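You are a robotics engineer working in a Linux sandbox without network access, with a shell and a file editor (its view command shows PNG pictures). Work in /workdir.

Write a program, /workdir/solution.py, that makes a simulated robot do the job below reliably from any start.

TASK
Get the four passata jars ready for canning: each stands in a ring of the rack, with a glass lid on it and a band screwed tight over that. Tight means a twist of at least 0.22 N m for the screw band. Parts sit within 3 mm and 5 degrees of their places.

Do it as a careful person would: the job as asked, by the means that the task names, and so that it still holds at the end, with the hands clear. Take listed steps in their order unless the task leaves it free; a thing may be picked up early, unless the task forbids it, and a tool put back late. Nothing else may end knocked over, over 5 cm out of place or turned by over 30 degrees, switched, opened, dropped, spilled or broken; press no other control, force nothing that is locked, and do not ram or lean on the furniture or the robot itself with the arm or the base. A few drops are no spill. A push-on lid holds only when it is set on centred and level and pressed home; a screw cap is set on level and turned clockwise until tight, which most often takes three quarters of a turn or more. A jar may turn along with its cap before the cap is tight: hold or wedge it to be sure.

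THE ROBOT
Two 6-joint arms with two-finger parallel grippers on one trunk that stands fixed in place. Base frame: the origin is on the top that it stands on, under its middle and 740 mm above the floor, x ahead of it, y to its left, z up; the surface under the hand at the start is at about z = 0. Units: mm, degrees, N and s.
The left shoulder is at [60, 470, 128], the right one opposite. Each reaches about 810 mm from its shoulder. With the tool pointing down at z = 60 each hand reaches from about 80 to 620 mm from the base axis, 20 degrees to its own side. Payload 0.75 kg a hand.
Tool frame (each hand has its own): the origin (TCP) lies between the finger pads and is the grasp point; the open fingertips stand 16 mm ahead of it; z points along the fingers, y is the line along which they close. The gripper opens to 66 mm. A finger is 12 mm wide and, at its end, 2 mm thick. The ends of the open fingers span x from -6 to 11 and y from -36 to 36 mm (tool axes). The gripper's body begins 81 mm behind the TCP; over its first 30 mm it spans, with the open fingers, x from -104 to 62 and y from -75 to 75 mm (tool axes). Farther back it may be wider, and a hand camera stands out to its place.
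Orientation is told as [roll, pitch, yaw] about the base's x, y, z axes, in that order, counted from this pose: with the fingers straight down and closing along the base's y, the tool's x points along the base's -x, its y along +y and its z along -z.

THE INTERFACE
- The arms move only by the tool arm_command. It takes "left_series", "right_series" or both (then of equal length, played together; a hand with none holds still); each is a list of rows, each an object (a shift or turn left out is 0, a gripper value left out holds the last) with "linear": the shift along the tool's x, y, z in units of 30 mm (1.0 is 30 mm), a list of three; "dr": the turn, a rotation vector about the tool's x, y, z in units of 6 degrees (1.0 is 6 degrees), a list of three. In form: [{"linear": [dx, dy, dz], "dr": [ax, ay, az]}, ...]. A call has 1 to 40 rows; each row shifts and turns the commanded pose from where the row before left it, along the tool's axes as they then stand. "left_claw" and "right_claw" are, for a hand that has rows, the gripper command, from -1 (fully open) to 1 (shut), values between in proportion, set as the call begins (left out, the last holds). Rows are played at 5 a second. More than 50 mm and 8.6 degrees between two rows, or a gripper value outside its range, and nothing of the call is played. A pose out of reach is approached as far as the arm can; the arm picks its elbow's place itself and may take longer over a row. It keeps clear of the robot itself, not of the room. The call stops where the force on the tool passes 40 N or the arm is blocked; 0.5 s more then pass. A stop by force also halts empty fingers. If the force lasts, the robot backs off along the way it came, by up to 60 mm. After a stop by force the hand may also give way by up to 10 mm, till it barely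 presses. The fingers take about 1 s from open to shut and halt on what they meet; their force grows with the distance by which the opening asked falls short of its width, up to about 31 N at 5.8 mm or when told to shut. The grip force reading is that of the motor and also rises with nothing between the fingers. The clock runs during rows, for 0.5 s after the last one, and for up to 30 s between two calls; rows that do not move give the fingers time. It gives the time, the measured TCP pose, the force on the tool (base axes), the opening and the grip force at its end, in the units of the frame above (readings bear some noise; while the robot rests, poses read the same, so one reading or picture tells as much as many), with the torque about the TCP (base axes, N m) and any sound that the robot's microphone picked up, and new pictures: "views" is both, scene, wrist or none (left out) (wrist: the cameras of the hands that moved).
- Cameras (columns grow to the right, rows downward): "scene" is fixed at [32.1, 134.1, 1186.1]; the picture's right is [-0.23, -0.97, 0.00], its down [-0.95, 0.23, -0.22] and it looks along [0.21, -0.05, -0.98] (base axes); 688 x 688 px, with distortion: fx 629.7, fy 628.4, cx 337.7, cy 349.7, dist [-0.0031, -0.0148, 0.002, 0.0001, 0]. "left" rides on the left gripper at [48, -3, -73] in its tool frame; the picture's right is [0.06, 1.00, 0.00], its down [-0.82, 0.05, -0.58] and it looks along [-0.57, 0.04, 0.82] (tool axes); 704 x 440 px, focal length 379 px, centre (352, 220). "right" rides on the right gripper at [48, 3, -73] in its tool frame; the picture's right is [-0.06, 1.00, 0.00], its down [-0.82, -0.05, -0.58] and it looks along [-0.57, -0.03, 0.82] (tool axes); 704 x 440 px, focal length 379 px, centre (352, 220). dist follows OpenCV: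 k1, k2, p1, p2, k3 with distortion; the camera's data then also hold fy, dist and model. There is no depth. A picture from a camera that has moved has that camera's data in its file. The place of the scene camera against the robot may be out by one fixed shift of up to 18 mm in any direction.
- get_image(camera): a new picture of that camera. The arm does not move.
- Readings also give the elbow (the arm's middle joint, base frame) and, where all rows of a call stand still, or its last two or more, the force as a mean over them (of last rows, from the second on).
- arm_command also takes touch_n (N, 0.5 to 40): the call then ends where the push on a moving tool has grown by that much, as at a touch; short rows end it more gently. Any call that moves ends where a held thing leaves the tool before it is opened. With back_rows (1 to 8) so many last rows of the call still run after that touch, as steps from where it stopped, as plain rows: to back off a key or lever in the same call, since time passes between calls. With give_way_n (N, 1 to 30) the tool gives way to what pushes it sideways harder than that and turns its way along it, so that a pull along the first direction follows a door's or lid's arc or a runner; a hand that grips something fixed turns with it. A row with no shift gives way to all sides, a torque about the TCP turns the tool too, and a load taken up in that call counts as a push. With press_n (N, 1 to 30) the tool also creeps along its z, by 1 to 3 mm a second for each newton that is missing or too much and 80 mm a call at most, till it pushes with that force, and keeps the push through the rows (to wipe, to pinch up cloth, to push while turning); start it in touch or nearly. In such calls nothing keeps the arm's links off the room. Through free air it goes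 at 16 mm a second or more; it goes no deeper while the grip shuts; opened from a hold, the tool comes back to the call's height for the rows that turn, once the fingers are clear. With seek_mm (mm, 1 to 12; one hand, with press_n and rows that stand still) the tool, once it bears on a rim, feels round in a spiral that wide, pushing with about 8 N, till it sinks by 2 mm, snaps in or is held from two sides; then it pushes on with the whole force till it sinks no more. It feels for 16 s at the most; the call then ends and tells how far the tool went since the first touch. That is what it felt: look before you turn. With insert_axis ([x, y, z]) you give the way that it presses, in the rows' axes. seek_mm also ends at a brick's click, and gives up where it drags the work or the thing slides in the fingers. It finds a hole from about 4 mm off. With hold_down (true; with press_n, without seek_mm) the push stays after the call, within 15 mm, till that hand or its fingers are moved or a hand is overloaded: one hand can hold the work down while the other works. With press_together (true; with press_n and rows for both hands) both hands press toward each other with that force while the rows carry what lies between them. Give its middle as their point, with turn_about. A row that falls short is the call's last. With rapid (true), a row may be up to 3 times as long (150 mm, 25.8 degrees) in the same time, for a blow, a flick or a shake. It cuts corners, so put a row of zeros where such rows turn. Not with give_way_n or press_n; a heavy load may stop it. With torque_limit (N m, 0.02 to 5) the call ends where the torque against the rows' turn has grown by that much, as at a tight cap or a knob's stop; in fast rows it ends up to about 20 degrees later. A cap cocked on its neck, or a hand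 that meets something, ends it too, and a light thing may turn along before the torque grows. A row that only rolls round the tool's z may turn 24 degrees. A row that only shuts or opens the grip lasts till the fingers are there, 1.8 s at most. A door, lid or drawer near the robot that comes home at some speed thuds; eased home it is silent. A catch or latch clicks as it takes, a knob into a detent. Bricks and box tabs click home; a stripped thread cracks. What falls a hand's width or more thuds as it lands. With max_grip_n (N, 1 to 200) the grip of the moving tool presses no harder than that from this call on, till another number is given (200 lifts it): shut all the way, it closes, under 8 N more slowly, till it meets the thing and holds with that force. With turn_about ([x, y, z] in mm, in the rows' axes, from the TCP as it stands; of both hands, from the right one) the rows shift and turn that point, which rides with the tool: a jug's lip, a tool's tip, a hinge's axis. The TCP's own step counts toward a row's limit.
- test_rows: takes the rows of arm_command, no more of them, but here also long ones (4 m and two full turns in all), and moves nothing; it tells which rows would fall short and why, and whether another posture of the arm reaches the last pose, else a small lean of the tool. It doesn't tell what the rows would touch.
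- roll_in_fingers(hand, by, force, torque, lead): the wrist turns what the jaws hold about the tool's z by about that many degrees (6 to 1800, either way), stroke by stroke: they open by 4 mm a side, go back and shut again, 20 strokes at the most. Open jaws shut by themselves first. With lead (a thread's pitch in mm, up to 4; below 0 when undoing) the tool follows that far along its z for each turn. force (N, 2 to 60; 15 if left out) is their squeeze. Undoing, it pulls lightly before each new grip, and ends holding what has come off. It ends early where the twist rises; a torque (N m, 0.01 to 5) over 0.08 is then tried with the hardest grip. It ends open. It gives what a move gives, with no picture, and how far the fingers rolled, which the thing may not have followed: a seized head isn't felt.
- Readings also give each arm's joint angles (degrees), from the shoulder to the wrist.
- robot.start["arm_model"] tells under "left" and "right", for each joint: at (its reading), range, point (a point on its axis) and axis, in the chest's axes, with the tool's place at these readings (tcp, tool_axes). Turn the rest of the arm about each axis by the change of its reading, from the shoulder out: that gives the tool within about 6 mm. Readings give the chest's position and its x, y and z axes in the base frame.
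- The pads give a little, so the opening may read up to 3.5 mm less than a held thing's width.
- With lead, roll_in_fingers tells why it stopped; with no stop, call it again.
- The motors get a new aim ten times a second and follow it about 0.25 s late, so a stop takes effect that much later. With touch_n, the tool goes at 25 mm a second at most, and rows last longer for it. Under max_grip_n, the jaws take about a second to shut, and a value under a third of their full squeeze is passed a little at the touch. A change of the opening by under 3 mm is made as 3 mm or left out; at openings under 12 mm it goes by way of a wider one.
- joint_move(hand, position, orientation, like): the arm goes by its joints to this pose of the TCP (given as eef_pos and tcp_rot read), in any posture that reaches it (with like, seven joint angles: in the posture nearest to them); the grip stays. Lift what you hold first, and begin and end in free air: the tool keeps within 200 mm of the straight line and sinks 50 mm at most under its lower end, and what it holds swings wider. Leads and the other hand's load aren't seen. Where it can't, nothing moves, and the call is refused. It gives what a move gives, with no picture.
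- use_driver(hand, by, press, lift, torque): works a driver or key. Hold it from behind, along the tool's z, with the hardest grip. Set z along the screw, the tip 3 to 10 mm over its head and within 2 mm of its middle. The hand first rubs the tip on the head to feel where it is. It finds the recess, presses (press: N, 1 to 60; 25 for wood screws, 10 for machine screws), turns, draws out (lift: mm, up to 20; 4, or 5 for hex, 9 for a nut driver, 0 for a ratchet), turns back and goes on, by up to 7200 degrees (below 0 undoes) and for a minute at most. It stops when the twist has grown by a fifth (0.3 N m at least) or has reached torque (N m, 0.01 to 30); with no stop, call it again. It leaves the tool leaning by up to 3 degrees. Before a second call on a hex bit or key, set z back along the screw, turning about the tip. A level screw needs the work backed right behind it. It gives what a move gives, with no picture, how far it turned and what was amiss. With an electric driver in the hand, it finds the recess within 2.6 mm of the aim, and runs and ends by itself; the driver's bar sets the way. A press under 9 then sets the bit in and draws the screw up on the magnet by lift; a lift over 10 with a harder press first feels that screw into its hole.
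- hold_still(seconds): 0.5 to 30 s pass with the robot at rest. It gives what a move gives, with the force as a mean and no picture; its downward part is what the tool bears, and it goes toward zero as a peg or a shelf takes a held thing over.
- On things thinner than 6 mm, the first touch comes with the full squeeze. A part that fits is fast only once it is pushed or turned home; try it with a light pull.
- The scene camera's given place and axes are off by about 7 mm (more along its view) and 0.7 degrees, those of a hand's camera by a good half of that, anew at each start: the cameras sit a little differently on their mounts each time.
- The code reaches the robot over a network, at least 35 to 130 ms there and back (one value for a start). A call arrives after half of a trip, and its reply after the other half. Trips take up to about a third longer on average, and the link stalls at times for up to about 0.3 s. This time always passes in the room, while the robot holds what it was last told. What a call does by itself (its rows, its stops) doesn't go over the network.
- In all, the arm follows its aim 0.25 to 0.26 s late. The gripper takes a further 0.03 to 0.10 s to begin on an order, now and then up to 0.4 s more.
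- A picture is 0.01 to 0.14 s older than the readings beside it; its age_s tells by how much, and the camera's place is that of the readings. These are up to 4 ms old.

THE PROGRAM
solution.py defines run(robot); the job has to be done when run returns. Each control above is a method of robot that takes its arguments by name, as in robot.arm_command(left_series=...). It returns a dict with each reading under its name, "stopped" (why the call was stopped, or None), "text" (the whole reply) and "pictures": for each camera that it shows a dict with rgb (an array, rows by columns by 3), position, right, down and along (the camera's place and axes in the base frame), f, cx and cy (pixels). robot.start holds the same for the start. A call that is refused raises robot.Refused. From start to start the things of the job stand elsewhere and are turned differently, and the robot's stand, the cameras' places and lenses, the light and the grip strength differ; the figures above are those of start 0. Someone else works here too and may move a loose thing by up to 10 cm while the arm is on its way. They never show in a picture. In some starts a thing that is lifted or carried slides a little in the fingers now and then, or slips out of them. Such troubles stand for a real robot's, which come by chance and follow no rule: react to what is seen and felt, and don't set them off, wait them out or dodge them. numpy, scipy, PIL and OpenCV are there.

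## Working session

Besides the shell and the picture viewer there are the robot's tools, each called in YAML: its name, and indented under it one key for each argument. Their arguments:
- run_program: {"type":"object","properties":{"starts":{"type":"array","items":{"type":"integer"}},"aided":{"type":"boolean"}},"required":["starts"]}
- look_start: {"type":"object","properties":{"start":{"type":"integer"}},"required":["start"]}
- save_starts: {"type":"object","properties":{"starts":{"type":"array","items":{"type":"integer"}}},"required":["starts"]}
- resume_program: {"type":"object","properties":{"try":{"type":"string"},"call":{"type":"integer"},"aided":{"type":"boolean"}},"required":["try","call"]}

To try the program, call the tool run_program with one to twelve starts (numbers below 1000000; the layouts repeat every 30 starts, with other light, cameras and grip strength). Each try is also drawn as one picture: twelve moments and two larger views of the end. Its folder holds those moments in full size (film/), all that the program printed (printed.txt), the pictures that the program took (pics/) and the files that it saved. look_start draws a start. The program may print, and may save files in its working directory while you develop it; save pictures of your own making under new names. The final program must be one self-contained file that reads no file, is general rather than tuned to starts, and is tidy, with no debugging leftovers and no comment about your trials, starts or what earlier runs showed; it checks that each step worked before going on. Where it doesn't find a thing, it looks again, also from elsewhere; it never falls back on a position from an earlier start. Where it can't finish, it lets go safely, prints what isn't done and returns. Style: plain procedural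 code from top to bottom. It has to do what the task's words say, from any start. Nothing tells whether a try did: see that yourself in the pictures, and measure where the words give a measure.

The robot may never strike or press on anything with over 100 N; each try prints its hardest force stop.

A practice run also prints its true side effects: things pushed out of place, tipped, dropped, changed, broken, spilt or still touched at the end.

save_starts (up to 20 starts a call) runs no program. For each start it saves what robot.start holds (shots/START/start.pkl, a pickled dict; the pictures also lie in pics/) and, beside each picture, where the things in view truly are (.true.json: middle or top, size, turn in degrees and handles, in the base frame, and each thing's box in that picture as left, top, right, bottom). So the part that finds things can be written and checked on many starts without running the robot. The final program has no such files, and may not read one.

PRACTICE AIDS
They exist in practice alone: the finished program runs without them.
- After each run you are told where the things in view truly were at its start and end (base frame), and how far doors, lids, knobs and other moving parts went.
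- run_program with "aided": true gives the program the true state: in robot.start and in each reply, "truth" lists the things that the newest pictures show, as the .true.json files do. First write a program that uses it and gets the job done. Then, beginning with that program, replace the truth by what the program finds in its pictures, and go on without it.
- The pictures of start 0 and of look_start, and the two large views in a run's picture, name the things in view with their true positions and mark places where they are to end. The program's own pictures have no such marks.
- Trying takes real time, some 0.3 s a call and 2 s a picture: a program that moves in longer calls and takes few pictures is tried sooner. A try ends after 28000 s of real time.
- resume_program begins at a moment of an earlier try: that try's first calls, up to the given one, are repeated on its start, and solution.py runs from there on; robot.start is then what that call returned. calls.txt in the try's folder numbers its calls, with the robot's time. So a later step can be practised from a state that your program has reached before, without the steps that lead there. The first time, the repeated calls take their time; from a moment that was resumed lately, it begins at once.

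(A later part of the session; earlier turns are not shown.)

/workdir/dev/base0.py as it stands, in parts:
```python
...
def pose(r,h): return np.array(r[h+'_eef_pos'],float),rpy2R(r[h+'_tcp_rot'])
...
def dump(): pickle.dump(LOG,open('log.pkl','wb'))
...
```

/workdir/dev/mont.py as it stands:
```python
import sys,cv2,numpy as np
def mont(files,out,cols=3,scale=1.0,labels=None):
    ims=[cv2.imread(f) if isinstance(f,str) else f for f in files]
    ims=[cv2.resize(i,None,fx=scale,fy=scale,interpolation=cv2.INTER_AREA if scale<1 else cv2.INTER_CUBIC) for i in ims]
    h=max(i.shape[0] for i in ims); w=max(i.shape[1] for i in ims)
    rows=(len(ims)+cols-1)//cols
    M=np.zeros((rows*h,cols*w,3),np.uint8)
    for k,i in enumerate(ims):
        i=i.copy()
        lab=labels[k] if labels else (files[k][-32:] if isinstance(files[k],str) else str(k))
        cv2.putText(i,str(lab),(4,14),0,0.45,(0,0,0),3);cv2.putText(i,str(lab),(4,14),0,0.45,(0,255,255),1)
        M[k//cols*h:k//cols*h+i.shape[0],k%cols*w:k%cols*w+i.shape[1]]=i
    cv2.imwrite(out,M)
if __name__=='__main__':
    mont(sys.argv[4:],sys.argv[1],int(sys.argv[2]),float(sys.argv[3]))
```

```bash
cd /workdir; ls runs/003_start0 runs/003_start0/pics | head -50; head -c 11000 runs/003_start0/printed.txt | cut -c1-400
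```

```text
runs/003_start0:
calls.txt
film
film.png
log.pkl
pics
printed.txt
solution.py

runs/003_start0/pics:
000_left.json
000_left.png
000_right.json
000_right.png
000_scene.json
000_scene.png
047_left.json
047_left.png
047_scene.json
047_scene.png
053_left.json
053_left.png
056_left.json
056_left.png
058_left.json
058_left.png
061_left.json
061_left.png
063_left.json
063_left.png
065_left.json
065_left.png
068_left.json
068_left.png
070_left.json
070_left.png
['stopped', 'text', 'time', 'left_eef_pos', 'left_tcp_rot', 'left_contact_force', 'left_ft_torque', 'left_finger_gap', 'left_finger_force', 'left_joint angles', 'left_elbow', 'right_eef_pos', 'right_tcp_rot', 'right_contact_force', 'right_ft_torque', 'right_finger_gap', 'right_finger_force', 'right_joint angles', 'right_elbow', 'chest position', 'chest axes', 'truth', 'pictures', 'arm_model']
['Refused', 'start']
s t 0.0 [418.0, 281.0, 211.5] [0.5, 1.1, -0.2] F [-0.3, -0.2, -0.2] T [0.0, -0.02, -0.03] q [27.8, 9.6, 0.0, 80.8, 0.0, 90.8, 27.6] gap 66.0 0.0 None
zero t 1.2 [417.5, 280.8, 211.6] [0.5, 1.2, -0.2] F [-1.3, 0.4, 0.0] T [0.02, -0.02, 0.01] q [27.8, 9.6, 0.0, 80.8, 0.2, 90.9, 27.6] gap 66.0 0.1 None
time: 1.2
left_eef_pos: [417.5, 280.8, 211.6]
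left_tcp_rot: [0.5, 1.2, -0.2]
left_contact_force: [-1.3, 0.4, 0.0]
left_mean force: [-0.83, 0.27, -0.32]
left_ft_torque: [0.02, -0.02, 0.01]
left_finger_gap: 66.0
left_finger_force: 0.1
left_joint angles: [27.8, 9.6, 0.0, 80.8, 0.2, 90.9, 27.6]
left_elbow: [155.8, 419.1, 414.0]
right_eef_pos: [273.2, -90.7, 256.6]
right_tcp_rot: [-0.9, 0.6, 0.4]
right_contact_force: [0.9, 0.6, 0.0]
right_mean force: [0.31, 0.96, 0.51]
right_ft_torque: [-0.04, 0.02, 0.03]
right_finger_gap: 66.0
right_finger_force: 0.0
right_joint angles: [60.6, 17.0, 0.0, 61.7, 0.1, 102.4, 60.2]
right_elbow: [130.9, -344.0, 397.0]
left joints allow a turn about the tool's z of: [200.0, -140.0]
chest position: [0.1, -0.1, 128.0]
chest axes: [[1.0, 0.0, 0.0], [0.0, 1.0, 0.0], [0.0, 0.0, 1.0]]
zero t 2.4 [417.5, 280.9, 211.6] [0.5, 1.2, -0.2] F [-1.8, 0.0, -1.2] T [-0.01, -0.01, -0.01] q [27.8, 9.7, 0.0, 80.8, 0.2, 90.9, 27.6] gap 66.0 0.0 None
y-1 t 3.3 [417.5, 280.8, 211.7] [0.5, 1.2, -0.2] F [-0.7, -0.4, -0.2] T [0.04, -0.06, 0.0] q [27.8, 9.7, 0.0, 80.8, 0.2, 90.9, 27.6] gap 66.0 0.0 None
y-1 t 4.1 [417.6, 280.8, 211.7] [0.5, 1.2, -0.2] F [-1.3, 0.4, -0.2] T [0.01, 0.01, -0.04] q [27.8, 9.7, 0.0, 80.8, 0.2, 90.9, 27.6] gap 66.0 0.2 None
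y-1 t 4.9 [417.5, 280.7, 211.7] [0.5, 1.3, -0.1] F [-1.6, 1.4, 0.3] T [-0.02, -0.06, -0.03] q [27.8, 9.7, 0.0, 80.8, 0.2, 90.9, 27.7] gap 66.0 0.0 None
y-1 t 5.7 [416.8, 279.7, 211.6] [0.5, 1.3, -0.1] F [-1.5, 1.6, 0.4] T [0.06, 0.0, -0.02] q [28.0, 9.7, 0.0, 80.8, 0.2, 90.9, 27.8] gap 66.0 0.1 None
y-1 t 6.5 [416.5, 279.1, 212.0] [0.5, 1.3, -0.1] F [-2.4, 1.0, -1.2] T [0.0, -0.06, 0.01] q [28.1, 9.7, 0.0, 80.7, 0.2, 91.0, 27.9] gap 66.0 0.1 None
y+1 t 7.2 [416.9, 278.9, 211.6] [0.5, 1.3, -0.1] F [-2.2, 1.2, -1.1] T [0.02, -0.01, -0.03] q [28.1, 9.8, 0.0, 80.6, 0.2, 91.0, 27.9] gap 66.0 0.0 None
y+1 t 8.0 [417.2, 278.7, 211.6] [0.5, 1.3, -0.1] F [-0.4, 0.4, -0.1] T [0.05, 0.04, 0.03] q [28.1, 9.8, 0.0, 80.6, 0.2, 91.0, 27.9] gap 66.0 0.0 None
y+1 t 8.8 [417.2, 278.7, 211.7] [0.5, 1.3, -0.1] F [0.0, 0.1, 0.0] T [0.01, -0.05, 0.0] q [28.1, 9.8, 0.0, 80.5, 0.2, 91.0, 27.9] gap 66.0 0.2 None
y+1 t 9.6 [417.4, 278.6, 211.7] [0.4, 1.2, -0.1] F [0.1, -1.0, 0.9] T [0.01, -0.02, 0.04] q [28.1, 9.8, 0.0, 80.5, 0.2, 90.9, 27.9] gap 66.0 0.1 None
y+1 t 10.4 [417.4, 278.6, 211.6] [0.4, 1.2, -0.1] F [0.1, -0.5, 0.0] T [0.01, 0.02, 0.04] q [28.1, 9.8, 0.0, 80.5, 0.2, 90.9, 27.9] gap 66.0 0.1 None
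x+1 t 11.2 [417.4, 278.7, 211.6] [0.4, 1.2, -0.1] F [-0.1, -1.0, 0.3] T [-0.01, 0.04, 0.04] q [28.1, 9.8, 0.0, 80.6, 0.2, 90.9, 27.9] gap 66.0 0.0 None
x+1 t 11.9 [417.0, 278.9, 210.5] [0.5, 1.3, -0.1] F [1.9, -0.6, 0.8] T [0.04, 0.03, 0.03] q [28.1, 9.8, 0.0, 80.8, 0.2, 90.8, 27.9] gap 66.0 0.0 None
x+1 t 12.7 [416.9, 279.0, 210.4] [0.5, 1.3, -0.1] F [2.2, -2.5, 1.6] T [0.03, -0.04, -0.01] q [28.1, 9.8, 0.0, 80.8, 0.2, 90.8, 27.9] gap 66.0 0.1 None
x+1 t 13.5 [415.8, 279.5, 208.8] [0.6, 1.6, -0.1] F [2.7, -0.9, 1.3] T [-0.02, 0.03, 0.01] q [28.1, 9.8, 0.0, 81.1, 0.2, 90.8, 27.9] gap 66.0 0.0 None
x+1 t 14.3 [415.5, 279.5, 208.2] [0.7, 1.7, -0.1] F [3.1, -0.6, 0.2] T [0.01, -0.01, -0.01] q [28.1, 9.8, 0.0, 81.2, 0.2, 90.8, 27.9] gap 66.0 0.0 None
x-1 t 15.1 [415.4, 279.5, 208.2] [0.7, 1.7, -0.1] F [1.9, -1.0, 0.5] T [0.01, 0.0, 0.0] q [28.1, 9.8, 0.0, 81.3, 0.2, 90.8, 27.9] gap 66.0 0.0 None
x-1 t 15.9 [415.3, 279.6, 208.2] [0.7, 1.7, -0.1] F [2.2, -1.4, 0.0] T [-0.02, -0.02, 0.01] q [28.1, 9.8, 0.0, 81.3, 0.2, 90.8, 27.9] gap 66.0 0.0 None
x-1 t 16.9 [415.2, 279.7, 208.2] [0.7, 1.7, -0.1] F [1.2, -0.7, -0.3] T [0.02, -0.02, 0.01] q [28.1, 9.8, 0.0, 81.3, 0.2, 90.8, 27.9] gap 66.0 0.1 None
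x-1 t 17.6 [415.2, 279.8, 208.3] [0.7, 1.7, -0.2] F [-1.0, 0.4, -0.3] T [0.0, -0.02, 0.04] q [28.1, 9.7, 0.0, 81.3, 0.2, 90.8, 27.8] gap 66.0 0.1 None
x-1 t 18.4 [415.3, 279.8, 208.6] [0.7, 1.7, -0.2] F [-1.9, 0.9, -1.0] T [0.02, -0.06, 0.06] q [28.0, 9.7, 0.0, 81.3, 0.2, 90.8, 27.8] gap 66.0 0.2 None
z-1 t 19.3 [415.5, 280.1, 209.1] [0.7, 1.7, -0.2] F [-1.8, 0.4, -1.0] T [0.02, -0.02, 0.03] q [28.0, 9.7, 0.0, 81.2, 0.2, 90.9, 27.8] gap 66.0 0.1 None
z-1 t 20.1 [415.2, 280.3, 209.5] [0.7, 1.8, -0.2] F [-1.2, 0.2, -1.1] T [0.0, -0.02, 0.0] q [28.0, 9.7, 0.0, 81.1, 0.2, 91.1, 27.8] gap 66.0 0.1 None
z-1 t 20.8 [415.5, 280.1, 210.9] [0.7, 1.7, -0.2] F [-1.1, 0.3, 0.0] T [-0.02, -0.02, 0.04] q [28.0, 9.7, 0.0, 80.9, 0.2, 91.2, 27.8] gap 66.0 0.1 None
z-1 t 21.6 [415.8, 279.8, 213.2] [0.6, 1.6, -0.2] F [-1.3, 0.4, -0.9] T [-0.03, -0.02, 0.06] q [28.0, 9.7, 0.0, 80.5, 0.2, 91.6, 27.8] gap 66.0 0.1 None
z-1 t 22.4 [415.5, 280.0, 213.4] [0.7, 1.7, -0.2] F [-0.9, -0.1, -1.8] T [-0.02, -0.02, -0.06] q [28.0, 9.7, 0.0, 80.4, 0.2, 91.7, 27.8] gap 66.0 0.0 None
z+1 t 23.2 [415.7, 280.0, 214.0] [0.6, 1.6, -0.2] F [-2.0, 1.0, -2.1] T [-0.02, -0.01, 0.05] q [28.0, 9.7, 0.0, 80.3, 0.2, 91.8, 27.8] gap 66.0 0.2 None
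z+1 t 23.9 [415.9, 280.0, 214.1] [0.6, 1.6, -0.2] F [-1.5, 0.7, -0.6] T [0.03, 0.03, 0.06] q [28.0, 9.7, 0.0, 80.2, 0.2, 91.7, 27.7] gap 66.0 0.0 None
z+1 t 24.9 [417.1, 279.6, 214.2] [0.5, 1.3, -0.2] F [-0.2, -0.6, 0.7] T [0.03, 0.0, 0.08] q [28.0, 9.7, 0.0, 80.2, 0.2, 91.5, 27.7] gap 66.0 0.1 None
z+1 t 25.7 [417.7, 279.6, 214.3] [0.4, 1.2, -0.2] F [1.9, -1.6, 0.3] T [0.05, -0.01, 0.03] q [27.9, 9.7, 0.0, 80.2, 0.2, 91.3, 27.7] gap 66.0 0.1 None
z+1 t 26.5 [417.8, 279.6, 213.5] [0.4, 1.1, -0.2] F [0.9, -0.7, 1.5] T [0.03, 0.0, 0.0] q [27.9, 9.7, 0.0, 80.3, 0.2, 91.1, 27.7] gap 66.0 0.1 None
x+100 t 28.1 [319.7, 281.7, 214.2] [0.7, 1.2, -0.2] F [2.7, -1.0, 0.7] T [0.01, 0.0, -0.01] q [35.8, -6.3, 0.0, 99.9, 0.2, 87.8, 35.5] gap 66.0 0.0 None
zero t 29.3 [319.0, 281.9, 213.7] [0.6, 1.1, -0.1] F [2.8, -1.8, -0.3] T [-0.02, 0.0, -0.05] q [35.9, -6.5, 0.0, 100.2, 0.2, 87.6, 35.8] gap 66.0 0.1 None
zero t 30.4 [318.8, 282.0, 213.7] [0.6, 1.1, -0.1] F [2.3, -1.0, -0.1] T [0.01, -0.01, -0.04] q [35.9, -6.5, 0.0, 100.3, 0.2, 87.6, 35.8] gap 66.0 0.1 None
x-100 t 32.0 [414.8, 279.5, 212.3] [0.4, 1.1, -0.1] F [-2.1, 2.1, -1.2] T [-0.01, 0.02, 0.03] q [28.2, 9.2, 0.0, 81.3, 0.2, 90.7, 28.0] gap 66.0 0.0 None
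zero t 33.2 [415.9, 279.1, 212.3] [0.4, 1.1, -0.2] F [-3.4, 1.6, -1.5] T [-0.02, -0.01, 0.02] q [28.1, 9.4, 0.0, 81.0, 0.2, 90.7, 27.9] gap 66.0 0.1 None
zero t 34.4 [416.1, 279.1, 212.4] [0.4, 1.0, -0.2] F [-3.5, 0.8, -0.8] T [0.0, -0.01, 0.04] q [28.1, 9.4, 0.0, 81.0, 0.2, 90.7, 27.9] gap 66.0 0.1 None
jm t 36.2 [250.7, -398.8, 247.4] [-0.3, 0.8, 0.1] F [1.4, 0.5, 0.5] T [0.0, 0.02, -0.06] q [20.4, -28.8, 0.0, 113.5, 0.0, 96.1, 20.3] gap 66.0 0.0 None
time: 36.2
left_eef_pos: [416.4, 279.2, 212.6]
left_tcp_rot: [0.4, 1.0, -0.2]
left_contact_force: [-3.1, 1.4, -1.4]
left_ft_torque: [0.01, 0.0, 0.03]
left_finger_gap: 66.0
left_finger_force: 0.1
left_joint angles: [28.1, 9.4, 0.0, 80.9, 0.2, 90.7, 27.9]
left_elbow: [155.0, 418.9, 414.1]
right_eef_pos: [250.7, -398.8, 247.4]
right_tcp_rot: [-0.3, 0.8, 0.1]
right_contact_force: [1.4, 0.5, 0.5]
right_ft_torque: [0.0, 0.02, -0.06]
right_finger_gap: 66.0
right_finger_force: 0.0
right_joint angles: [20.4, -28.8, 0.0, 113.5, 0.0, 96.1, 20.3]
right_elbow: [-27.0, -502.0, 420.1]
chest position: [0.1, -0.1, 128.0]
chest axes: [[1.0, -0.0001, 0.0], [0.0001, 1.0, 0.0], [0.0, 0.0, 1.0]]
jm t 37.4 [328.3, 151.6, 212.1] [0.9, 0.8, -0.3] F [-1.4, 3.1, -1.0] T [-0.04, 0.0, -0.03] q [49.8, 11.9, 0.0, 77.6, 0.1, 91.7, 49.5] gap 66.0 0.2 None
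zero t 38.6 [328.4, 151.7, 212.3] [0.9, 0.8, -0.2] F [-1.9, 3.2, -1.8] T [-0.04, 0.02, -0.01] q [49.8, 12.0, 0.0, 77.5, 0.1, 91.8, 49.6] gap 66.0 0.0 None
zero t 39.8 [328.5, 151.6, 212.5] [0.9, 0.8, -0.2] F [-1.4, 0.7, -1.1] T [-0.04, -0.02, -0.02] q [49.8, 12.0, 0.0, 77.5, 0.1, 91.8, 49.6] gap 66.0 0.0 None
zero t 41.0 [328.5, 151.5, 212.5] [0.9, 0.8, -0.1] F [-2.0, 2.9, -1.5] T [-0.07, -0.01, -0.05] q [49.8, 12.0, 0.0, 77.4, 0.1, 91.8, 49.6] gap 66.0 0.0 None
zero t 42.2 [328.6, 151.4, 212.6] [0.9, 0.8, -0.1] F [-1.0, 2.3, -0.4] T [-0.01, 0.01, -0.05] q [49.8, 12.0, 0.0, 77.4, 0.1, 91.8, 49.6] gap 66.0 0.0 None
{'stopped': None, 'text': 'left hand would fall short: row 1 (row 1: the arm is stretched; short by 165.0 mm and 0.0 degrees; no clear posture reaches the last pose from here)', 'left hand would fall short': 'row 1 (row 1: the arm is stretched; short by 165.0 mm and 0.0 degrees; no clear posture reaches the last pose from here)', 'truth': [{'name': 'canning rack', 'centre': [361.0, 135.0, 31.0], '
```

```bash
cd /workdir; grep -E "^(jm|zero)" runs/003_start0/printed.txt | tail -16 | cut -c1-200; python3 dev/mont.py view/a.png 3 1 runs/003_start0/pics/0[4-7]*_left.png; head -20 runs/003_start0/calls.txt | cut -c1-200
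```

```text
jm [350, 140, 150] [0, 20, 0] t 43.3 [347.6, 142.6, 141.9] [1.3, 20.5, 0.6] F [-2.4, 2.6, -1.7] T [0.01, -0.03, -0.01] q [42.8, 27.2, 0.0, 70.3, 13.1, 98.4, 43.2] gap 66.0 0.1 None
zero t 44.3 [347.5, 142.0, 142.0] [1.2, 20.7, 0.5] F [-2.9, 3.9, -0.1] T [0.02, -0.03, 0.02] q [42.8, 27.3, 0.0, 70.1, 13.3, 98.6, 43.2] gap 66.0 0.1 None
jm [350, 140, 150] [0, 20, -50] t 45.7 [349.3, 142.9, 142.3] [-0.1, 21.0, -49.5] F [-2.3, 3.7, -0.7] T [-0.03, -0.01, -0.02] q [48.6, 31.9, 0.0, 62.4, -0.2, 106.7, -0.9] gap 66.0 0.0 None
zero t 46.6 [349.7, 143.0, 142.4] [0.0, 21.0, -49.5] F [-3.5, 2.4, -0.6] T [-0.06, 0.02, 0.02] q [48.6, 31.9, 0.0, 62.3, -0.4, 106.7, -1.0] gap 66.0 0.0 None
jm [350, 140, 150] [0, 20, -100] t 48.0 [350.5, 140.5, 134.9] [-1.5, 21.2, -99.8] F [2.2, -1.6, 0.4] T [-0.03, 0.03, 0.02] q [54.8, 28.3, 0.0, 70.0, -13.9, 97.9, -44.7] gap 66.0 0.1 None
zero t 49.0 [350.5, 141.1, 135.1] [-1.6, 21.4, -100.0] F [1.5, -2.3, -0.5] T [-0.05, 0.01, -0.01] q [54.8, 28.2, 0.0, 70.0, -14.0, 98.1, -44.9] gap 66.0 0.1 None
jm [350, 140, 150] [0, 20, 40] t 51.4 [349.0, 139.8, 135.6] [1.8, 20.1, 39.9] F [3.3, -2.4, -0.5] T [0.01, -0.03, -0.03] q [40.1, 20.2, 0.0, 82.5, 19.6, 83.3, 76.3] gap 66.0 0.0 None
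zero t 52.4 [348.9, 139.8, 135.7] [1.9, 20.1, 40.0] F [2.7, -1.8, -0.1] T [0.03, -0.04, -0.06] q [40.1, 20.2, 0.0, 82.5, 19.7, 83.3, 76.3] gap 66.0 0.0 None
jm [350, 140, 100] [0, 0, 0] t 53.5 [349.5, 141.6, 88.9] [1.1, 1.3, 0.5] F [1.1, -0.8, 0.6] T [0.03, 0.03, 0.04] q [48.5, 20.5, 0.0, 88.9, 0.4, 72.3, 48.8] gap 66.0 0.0 None
zero t 54.5 [350.0, 142.0, 88.8] [1.1, 1.2, 0.4] F [1.6, -1.3, -0.5] T [-0.02, 0.0, 0.03] q [48.5, 20.5, 0.0, 89.0, 0.2, 72.2, 48.7] gap 66.0 0.1 None
jm [330, 140, 100] [0, 0, -50] t 55.9 [330.6, 142.7, 86.8] [-0.1, 1.7, -49.1] F [2.4, -2.4, 0.1] T [-0.04, 0.01, 0.07] q [50.4, 18.3, 0.0, 92.7, 0.1, 70.8, 1.1] gap 66.0 0.0 None
zero t 56.9 [330.3, 142.8, 86.9] [0.0, 1.8, -49.3] F [2.4, -1.7, -0.9] T [-0.01, -0.05, 0.0] q [50.4, 18.3, 0.0, 92.7, 0.0, 70.8, 1.1] gap 66.0 0.1 None
jm [330, 140, 120] [0, -20, -50] t 58.2 [330.4, 141.9, 108.1] [0.1, -18.1, -49.6] F [1.8, -1.4, -0.6] T [-0.03, -0.01, -0.01] q [50.7, 5.8, 0.0, 108.3, -0.6, 47.9, 1.4] gap 66.0 0.0 None
zero t 59.2 [330.1, 142.1, 108.0] [0.1, -18.1, -49.6] F [1.3, -2.2, 0.8] T [0.02, 0.04, 0.02] q [50.7, 5.7, 0.0, 108.4, -0.6, 47.8, 1.4] gap 66.0 0.0 None
jm [300, 160, 120] [0, -40, -50] t 60.6 [300.3, 162.3, 111.0] [0.3, -38.3, -49.7] F [1.4, -1.2, -0.8] T [0.05, 0.01, 0.05] q [53.2, -8.1, 0.0, 131.6, -7.7, 18.5, 10.0] gap 66.0 0.1 None
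zero t 61.6 [299.7, 162.4, 110.8] [0.0, -38.3, -49.6] F [0.6, -0.8, -0.2] T [0.07, 0.05, -0.01] q [53.2, -8.1, 0.0, 131.7, -7.2, 18.3, 9.7] gap 66.0 0.0 None
1 1.2 s arm_command
2 2.4 s arm_command
3 3.3 s arm_command
4 4.1 s arm_command
5 4.9 s arm_command
6 5.7 s arm_command
7 6.5 s arm_command
8 7.2 s arm_command
9 8.0 s arm_command
10 8.8 s arm_command
11 9.6 s arm_command
12 10.4 s arm_command
13 11.2 s arm_command
14 11.9 s arm_command
15 12.7 s arm_command
16 13.5 s arm_command
17 14.3 s arm_command
18 15.1 s arm_command
19 15.9 s arm_command
20 16.9 s arm_command
```

View /workdir/view/a.png

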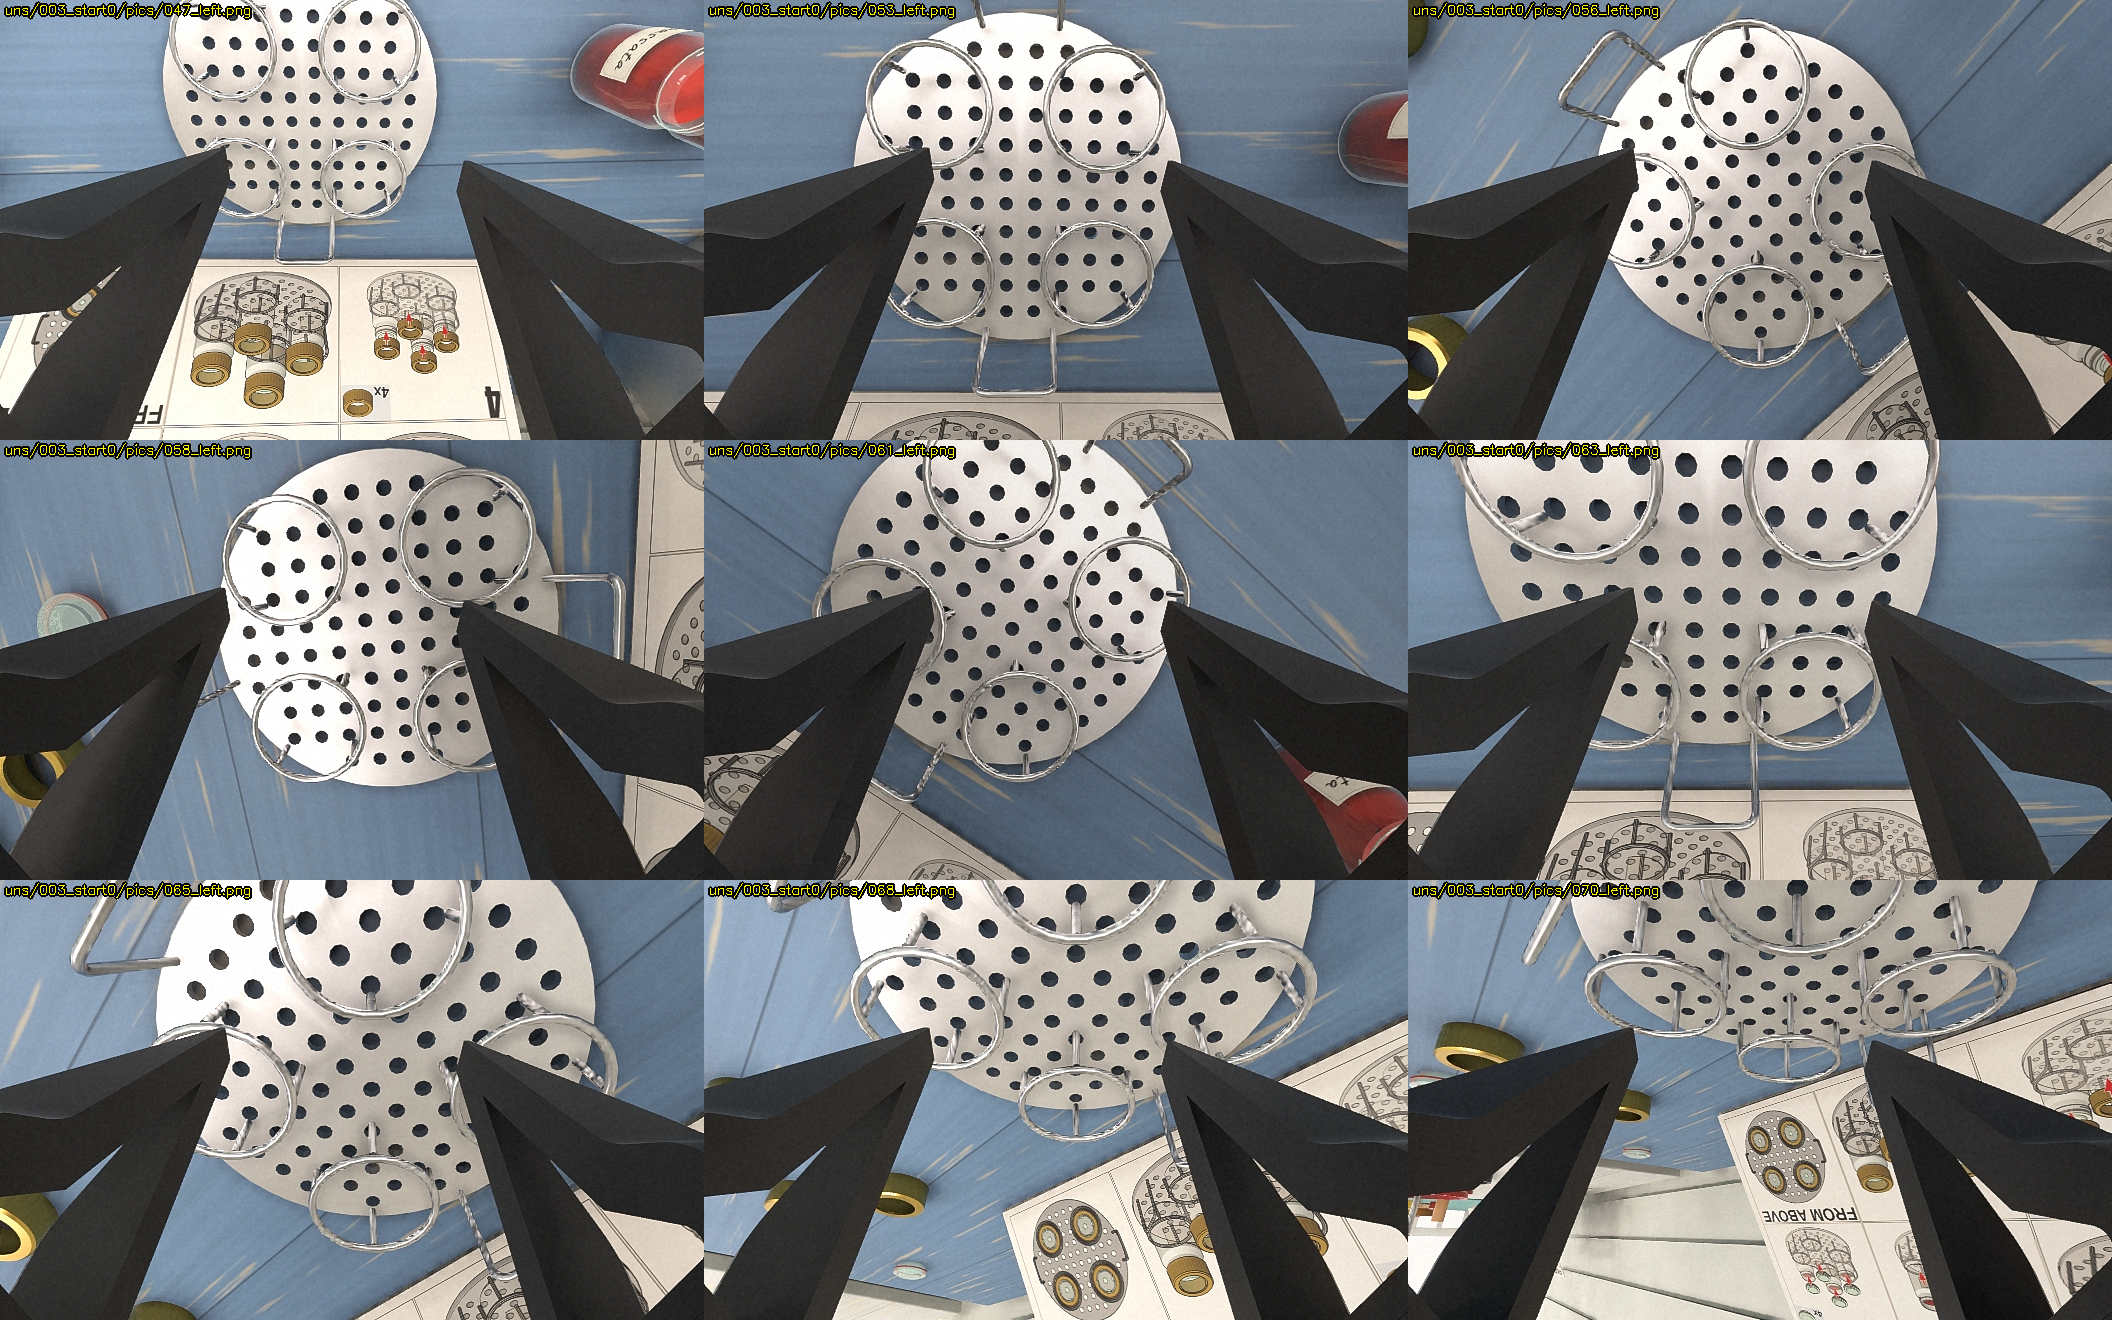

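```bash
cd /workdir; cat > dev/util.py <<'E'
import numpy as np, pickle, cv2, json, glob, sys
sys.path.insert(0,'/workdir/dev')
from base0 import *
from mont import mont
def load(run):
    L=pickle.load(open(glob.glob(f'/workdir/runs/{run}*/log.pkl')[0],'rb'))
    for d in L:
        for c,p in d['pictures'].items(): p['rgb']=cv2.imdecode(p['rgb'],1)[...,::-1].copy()
    return L
E
cat > dev/g1.py <<'E'
from util import *
from scipy.optimize import least_squares
L=[d for d in load('003') if 'left' in d['pictures']]
def holes(rgb):
    g=cv2.GaussianBlur(rgb[...,0].astype(np.float32),(0,0),0.8)
    bg=cv2.morphologyEx(g,cv2.MORPH_CLOSE,cv2.getStructuringElement(cv2.MORPH_ELLIPSE,(35,35)))
    m=((g<0.55*bg)&(bg>90)).astype(np.uint8)
    cs,_=cv2.findContours(m,cv2.RETR_LIST,cv2.CHAIN_APPROX_NONE)
    out=[]
    for c in cs:
        if len(c)<12: continue
        a=cv2.contourArea(c)
        if a<15 or a>900: continue
        (x,y),(w,h),t=cv2.fitEllipse(c)
        if min(w,h)<0.35*max(w,h) or abs(a/(np.pi*w*h/4)-1)>0.06: continue
        M=cv2.moments(c); out.append((M['m10']/M['m00'],M['m01']/M['m00'],a))
    return np.array(out)
def camR(p): return np.stack([p['right'],p['down'],p['along']],1)
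ims=[]
for d in L[1:]:
    p=d['pictures']['left']; H=holes(p['rgb']); R=camR(p)
    ray=np.c_[(H[:,0]-p['cx'])/p['f'],(H[:,1]-p['cy'])/p['f'],np.ones(len(H))]@R.T
    P=p['position']+ray*((3-p['position'][2])/ray[:,2])[:,None]
    ok=np.linalg.norm(P[:,:2]-[361,135],axis=1)<125
    P=P[ok];H=H[ok]
    D=np.linalg.norm(P[:,None]-P[None],axis=2)+np.eye(len(P))*1e3
    print(len(P),np.median(D.min(1)),P.mean(0))
    xs=np.arange(-130,130,.5)
    X,Y=np.meshgrid(361-xs,135-xs,indexing='ij')
    Q=(np.stack([X,Y,0*X+3],-1)-p['position'])@R
    ims.append(cv2.remap(p['rgb'][...,::-1],(Q[...,0]/Q[...,2]*p['f']+p['cx']).astype('f4'),(Q[...,1]/Q[...,2]*p['f']+p['cy']).astype('f4'),1))
mont(ims[:6],'/workdir/view/a.png',3)
E
cd dev; python3 g1.py
```

```text
53 17.793060568369928 [376.34 124.62   3.  ]
60 17.12902186715889 [367.71 132.15   3.  ]
59 17.152571875263483 [370.77 124.61   3.  ]
55 17.267842126575886 [358.44 127.52   3.  ]
56 17.26683976890689 [364.9  135.59   3.  ]
42 17.539247218460716 [373.33 126.64   3.  ]
43 17.714668139531085 [368.74 117.6    3.  ]
45 18.741899061555923 [375.05 102.97   3.  ]
33 20.02986226019443 [383.43  98.17   3.  ]
```

View /workdir/view/a.png

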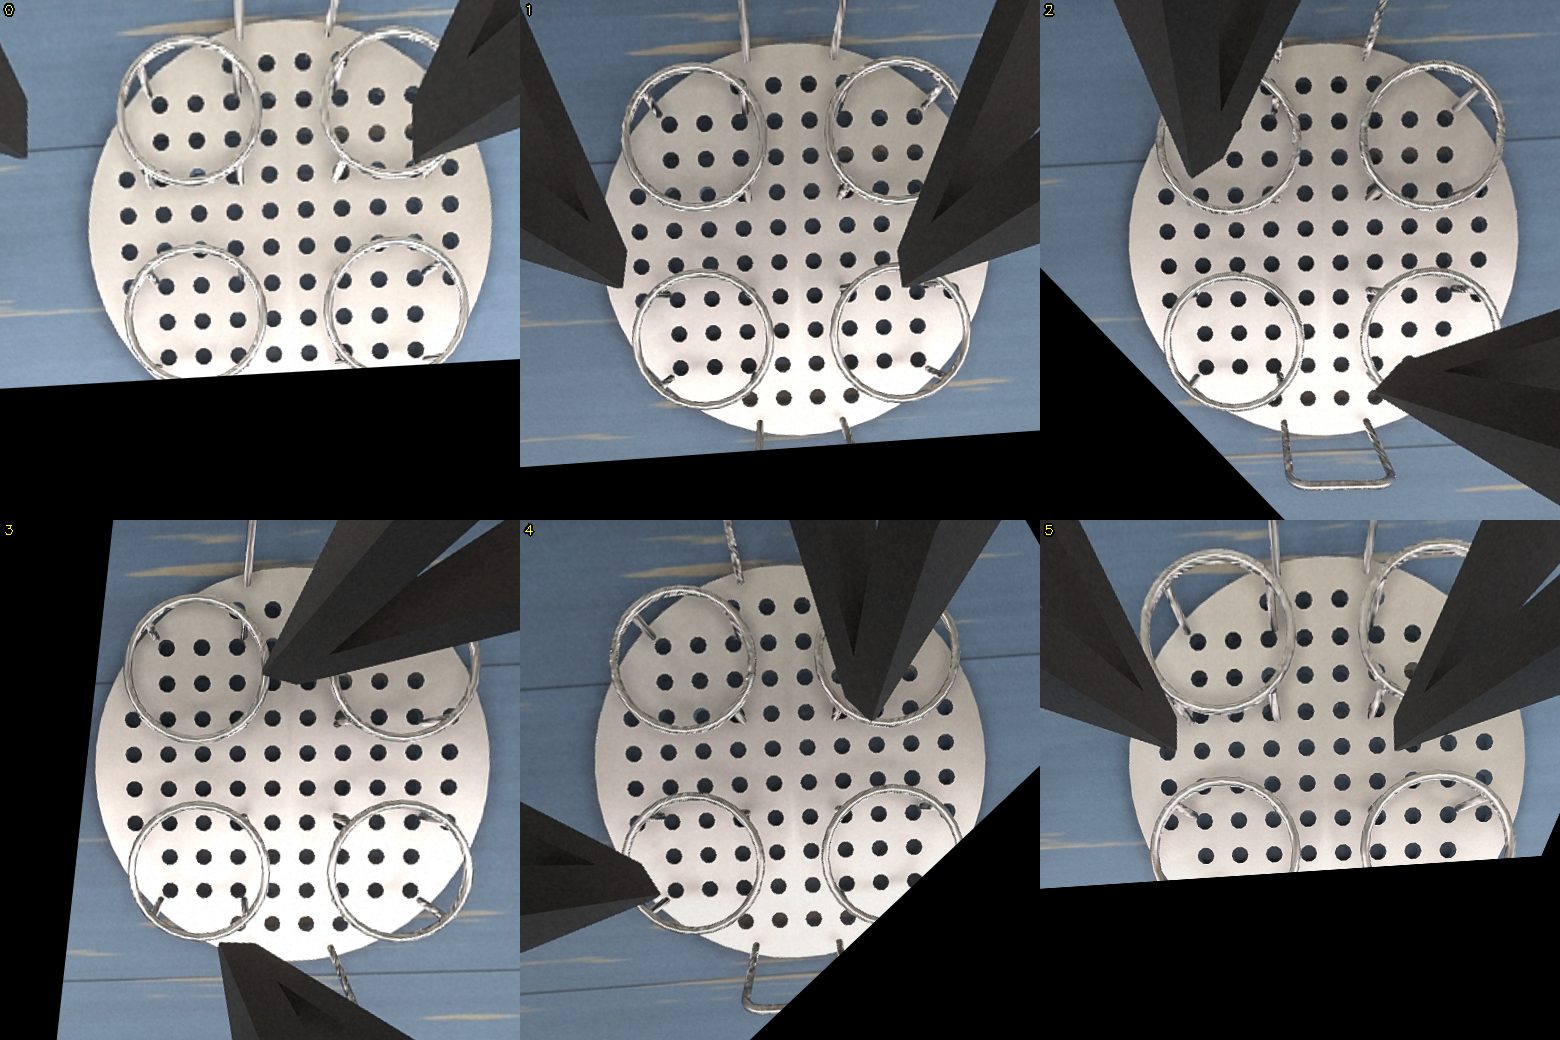

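```bash
cd /workdir/dev; cat > grid.py <<'E'
from util import *
from scipy.optimize import least_squares
PITCH=18.; PLATE_R=102.; PLATE_Z=3.
def camR(p):
    R=np.stack([p['right'],p['down'],p['along']],1); u,s,v=np.linalg.svd(R); return u@v
def holes(rgb):
    g=cv2.GaussianBlur(rgb[...,0].astype(np.float32),(0,0),0.7)
    bg=cv2.morphologyEx(g,cv2.MORPH_CLOSE,cv2.getStructuringElement(cv2.MORPH_RECT,(31,31)))
    m=((g<0.6*bg)&(bg>70)).astype(np.uint8)
    cs,_=cv2.findContours(m,cv2.RETR_LIST,cv2.CHAIN_APPROX_NONE)
    out=[]
    for c in cs:
        if len(c)<10: continue
        a=cv2.contourArea(c)
        if a<10 or a>900: continue
        (x,y),(w,h),t=cv2.fitEllipse(c)
        if min(w,h)<0.35*max(w,h) or abs(a/(np.pi*w*h/4)-1)>0.06: continue
        x0,y0,bw,bh=cv2.boundingRect(c)
        if x0<3 or y0<3 or x0+bw>g.shape[1]-3 or y0+bh>g.shape[0]-3: continue
        M=cv2.moments(c); out.append((M['m10']/M['m00'],M['m01']/M['m00'],a))
    return np.array(out).reshape(-1,3)
def rack_pose(p,C,R,centre,yaw):
    """returns camera pose in the rack frame"""
    H=holes(p['rgb']); K=np.array([[p['f'],0,p['cx']],[0,p['f'],p['cy']],[0,0,1]])
    n=np.c_[(H[:,0]-p['cx'])/p['f'],(H[:,1]-p['cy'])/p['f'],np.ones(len(H))]
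    Rz=Rot.from_euler('z',yaw,degrees=True).as_matrix()
    C=Rz.T@(C-[centre[0],centre[1],0]); R=Rz.T@R
    def back(C,R):
        ray=n@R.T; return (C+ray*((PLATE_Z-C[2])/ray[:,2])[:,None])[:,:2]
    P=back(C,R); near=np.linalg.norm(P,axis=1)<130
    best=None
    idx=np.where(near)[0]
    if len(idx)<12: return None
    mid=np.median(P[idx],0)
    for s in idx[np.argsort(np.linalg.norm(P[idx]-mid,axis=1))[:4]]:
        G=(P-P[s])/PITCH
        use=None
        for rad in (1.6,2.4,3.3,4.5,6,12,12):
            I=np.round(G); use=(np.linalg.norm(G-I,axis=1)<(0.27 if rad<2 else .2))&(np.linalg.norm(I,axis=1)<rad)&near
            if use.sum()<4: break
            if use.sum()<9:
                A=np.linalg.lstsq(np.c_[P[use],np.ones(use.sum())],I[use],rcond=None)[0]
                if abs(np.linalg.det(A[:2])*PITCH**2-1)>.5: break
                G=np.c_[P,np.ones(len(P))]@A
            else:
                Hm,_=cv2.findHomography(P[use],I[use]); 
                if Hm is None: break
                G=cv2.perspectiveTransform(P[None],Hm)[0]
        I=np.round(G); use=(np.linalg.norm(G-I,axis=1)<0.08)&near
        if best is None or use.sum()>best[0].sum(): best=(use,I,s)
    use,I,s=best
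    if use.sum()<12: return None
    I=I[use]; uv=H[use,:2]
    Hm,_=cv2.findHomography(I,uv)
    g=p['rgb'].astype(np.float32); g=g[...,0]-0.6*g[...,2]
    th=np.linspace(0,2*np.pi,90,endpoint=False); circ=np.c_[np.cos(th),np.sin(th)]
    sc=[]
    o=np.round(-P[s]/PITCH)
    for i in np.arange(-2.5,3)+o[0]:
        for j in np.arange(-2.5,3)+o[1]:
            bad=(np.linalg.norm(I-[i,j],axis=1)>5.0).sum()
            a=cv2.perspectiveTransform((circ*(PLATE_R-4)/PITCH+[i,j])[None],Hm).astype('f4');b=cv2.perspectiveTransform((circ*(PLATE_R+4)/PITCH+[i,j])[None],Hm).astype('f4')
            va=cv2.remap(g,a,None,1,borderValue=np.nan);vb=cv2.remap(g,b,None,1,borderValue=np.nan)
            sc.append((np.nansum(np.clip((va-vb)/40,-1,1))-5*bad,i,j))
    sc.sort(reverse=True); _,i,j=sc[0]
    X=np.c_[(I-[i,j])*PITCH,np.full(len(I),PLATE_Z)]
    rv,tv=cv2.Rodrigues(R.T)[0],(-R.T@C).reshape(3,1)
    for it in range(3):
        ok,rv,tv=cv2.solvePnP(X,uv,K,None,rv,tv,True)
        e=np.linalg.norm(cv2.projectPoints(X,rv,tv,K,None)[0][:,0]-uv,axis=1)
        k=e<max(0.5,2.5*np.median(e)); X=X[k];uv=uv[k]
    Rc=cv2.Rodrigues(rv)[0].T
    return dict(C=-Rc@tv[:,0],R=Rc,X=X,uv=uv,rms=np.sqrt((e[k]**2).mean()),margin=sc[0][0]-sc[1][0],Rz=Rz)
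if __name__=='__main__':
    L=[d for d in load('003') if 'left' in d['pictures']]
    out=[]
    for d in L[1:]:
        p=d['pictures']['left']; R=camR(p)
        g=rack_pose(p,p['position'],R,[361,135],-2)
        Cw=g['Rz']@g['C']+[361,135,0]; Rw=g['Rz']@g['R']
        tp,tR=pose(d,'left')
        dR=Rw@R.T
        print(len(g['X']),'%.2f %.0f'%(g['rms'],g['margin']),'dC',Cw-p['position'],'drot',Rot.from_matrix(dR).as_rotvec(degrees=True),'dTCP',Cw+dR@(tp-p['position'])-tp,'cam in tool',tR.T@(p['position']-tp),d['left_joint angles'])
        out.append((g,p))
    pickle.dump(out,open('/tmp/g.pkl','wb'))
    ok,K,dist,_,_=cv2.calibrateCamera([(g['X']*[1,1,0]).astype('f4') for g,p in out],[g['uv'].astype('f4') for g,p in out],(704,440),np.array([[379.3,0,352],[0,379.3,220],[0,0,1]]),np.zeros(5),flags=cv2.CALIB_USE_INTRINSIC_GUESS|cv2.CALIB_FIX_K3|cv2.CALIB_FIX_K2|cv2.CALIB_ZERO_TANGENT_DIST)
    print(ok,K,dist*1000)
E
python3 grid.py
```

```text
52 0.13 48 dC [ 1.   12.72  8.36] drot [ 1.42  3.22 -3.66] dTCP [-2.99 11.79  6.  ] cam in tool [ 46.51  -2.91 -73.11] [49.8, 12.0, 0.0, 77.5, 0.1, 91.8, 49.6]
52 0.11 59 dC [ 4.6  11.87 11.98] drot [-0.33  3.32 -3.96] dTCP [-0.08 10.31 11.05] cam in tool [ 46.86  -3.21 -73.35] [42.8, 27.3, 0.0, 70.1, 13.3, 98.6, 43.2]
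51 0.12 67 dC [10.04 12.06 11.97] drot [ 0.47  4.13 -3.23] dTCP [ 3.19 12.21 11.16] cam in tool [ 47.19  -2.26 -73.15] [48.6, 31.9, 0.0, 62.3, -0.4, 106.7, -1.0]
51 0.10 61 dC [13.14  9.29  8.8 ] drot [ 1.75  4.26 -2.4 ] dTCP [ 6.09 12.18  8.8 ] cam in tool [ 47.73  -2.02 -73.31] [54.8, 28.2, 0.0, 70.0, -14.0, 98.1, -44.9]
52 0.10 57 dC [1.56 8.32 9.98] drot [-0.36  2.69 -4.22] dTCP [-1.24  7.08  9.43] cam in tool [ 47.28  -3.65 -73.48] [40.1, 20.2, 0.0, 82.5, 19.7, 83.3, 76.3]
40 0.11 37 dC [ 0.62 11.84  8.16] drot [ 1.37  3.2  -3.26] dTCP [-3.32 11.17  5.85] cam in tool [ 46.98  -3.38 -73.21] [48.5, 20.5, 0.0, 89.0, 0.2, 72.2, 48.7]
38 0.10 53 dC [ 6.5  15.16  8.05] drot [ 1.33  3.16 -3.21] dTCP [ 0.53 15.36  5.78] cam in tool [ 46.68  -2.34 -73.17] [50.4, 18.3, 0.0, 92.7, 0.0, 70.8, 1.1]
37 0.14 49 dC [ 4.49 17.1   2.92] drot [ 2.2   2.17 -2.98] dTCP [-0.23 17.04 -0.61] cam in tool [ 46.64  -2.35 -72.9 ] [50.7, 5.7, 0.0, 108.4, -0.6, 47.8, 1.4]
26 0.14 38 dC [ 4.31 18.18 -2.49] drot [ 3.1   1.07 -2.08] dTCP [ 1.54 17.84 -6.79] cam in tool [ 47.17  -2.39 -72.17] [53.2, -8.1, 0.0, 131.7, -7.2, 18.3, 9.7]
0.1086704119507285 [[378.07   0.   351.47]
 [  0.   378.21 218.43]
 [  0.     0.     1.  ]] [0.69 0.   0.   0.   0.  ]
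```

```bash
cd /workdir/dev; python3 - <<'E'
from grid import *
for s in range(0,30,3):
    d=pickle.load(open(f'/workdir/shots/{s}/start.pkl','rb'))
    o=[]
    for h in('left','right'):
        p=d['pictures'][h]; tp,tR=pose(d,h)
        o+=[p['f'],p['cx'],p['cy'],p.get('dist'),tR.T@(p['position']-tp),(tR.T@camR(p))[:,2]*100]
    print(s,*o)
out=pickle.load(open('/tmp/g.pkl','rb'))
def rect(g,p,z,res=.25):
    xs=np.arange(-115,115,res)
    X,Y=np.meshgrid(-xs,-xs,indexing='ij')
    Q=(np.stack([X,Y,0*X+z],-1)-g['C'])@g['R']
    return cv2.remap(p['rgb'][...,::-1].astype('f4'),(Q[...,0]/Q[...,2]*p['f']+p['cx']).astype('f4'),(Q[...,1]/Q[...,2]*p['f']+p['cy']).astype('f4'),1,borderValue=[np.nan]*3)
def med(z):
    A=np.array([rect(g,p,z) for g,p in out[:8]]); A[A.max(-1)<60]=np.nan if z>5 else A[A.max(-1)<60]
    return np.nan_to_num(np.nanmedian(A,0)).astype('u1')
best=[]
for z in np.arange(26,38,1.):
    A=np.array([rect(g,p,z,.5)[...,1] for g,p in out[:8]]); A=np.array([a-cv2.GaussianBlur(a,(0,0),3) for a in A])
    print(z,np.nanmean(np.nanmean(A,0)**2))
mont([med(3),med(31)],'/workdir/view/a.png',2)
E
```

```text
0 379.3 352.0 220.0 None [ 47.2   -3.42 -73.34] [-57.4    3.62  81.81] 379.3 352.0 220.0 None [ 48.77   2.53 -72.97] [-57.45  -3.25  81.79]
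3 379.3 352.0 220.0 None [ 47.03  -2.22 -73.13] [-57.46   3.48  81.77] 379.3 352.0 220.0 None [ 47.34   1.52 -73.19] [-57.54  -3.32  81.72]
6 379.3 352.0 220.0 None [ 48.65  -3.26 -73.  ] [-57.32   3.42  81.87] 379.3 352.0 220.0 None [ 47.41   3.84 -73.31] [-57.34  -3.37  81.86]
9 379.3 352.0 220.0 None [ 47.24  -3.6  -73.13] [-57.42   3.41  81.8 ] 379.3 352.0 220.0 None [ 48.86   3.23 -72.96] [-57.41  -3.37  81.81]
12 379.3 352.0 220.0 None [ 46.8   -2.29 -73.12] [-57.34   3.38  81.86] 379.3 352.0 220.0 None [ 48.35   1.72 -73.37] [-57.34  -3.41  81.86]
15 379.3 352.0 220.0 None [ 47.79  -1.78 -72.79] [-57.34   3.34  81.86] 379.3 352.0 220.0 None [ 47.06   1.99 -73.06] [-57.29  -3.41  81.89]
18 379.3 352.0 220.0 None [ 48.69  -3.13 -72.9 ] [-57.4    3.27  81.82] 379.3 352.0 220.0 None [ 47.24   3.77 -73.  ] [-57.49  -3.56  81.75]
21 379.3 352.0 220.0 None [ 48.24  -3.53 -73.28] [-57.41   3.4   81.81] 379.3 352.0 220.0 None [ 48.04   3.7  -73.1 ] [-57.4   -3.52  81.81]
24 379.3 352.0 220.0 None [ 47.04  -2.84 -73.12] [-57.24   3.47  81.93] 379.3 352.0 220.0 None [ 47.88   2.27 -73.27] [-57.33  -3.45  81.86]
27 379.3 352.0 220.0 None [ 48.34  -2.58 -73.27] [-57.42   3.44  81.8 ] 379.3 352.0 220.0 None [ 46.75   2.97 -73.  ] [-57.41  -3.41  81.81]
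26.0 69.129425
27.0 69.76273
28.0 70.66281
29.0 73.433235
30.0 80.0344
31.0 89.28904
32.0 91.85335
33.0 82.181145
34.0 71.83568
35.0 66.59897
36.0 63.51172
37.0 60.84481
```

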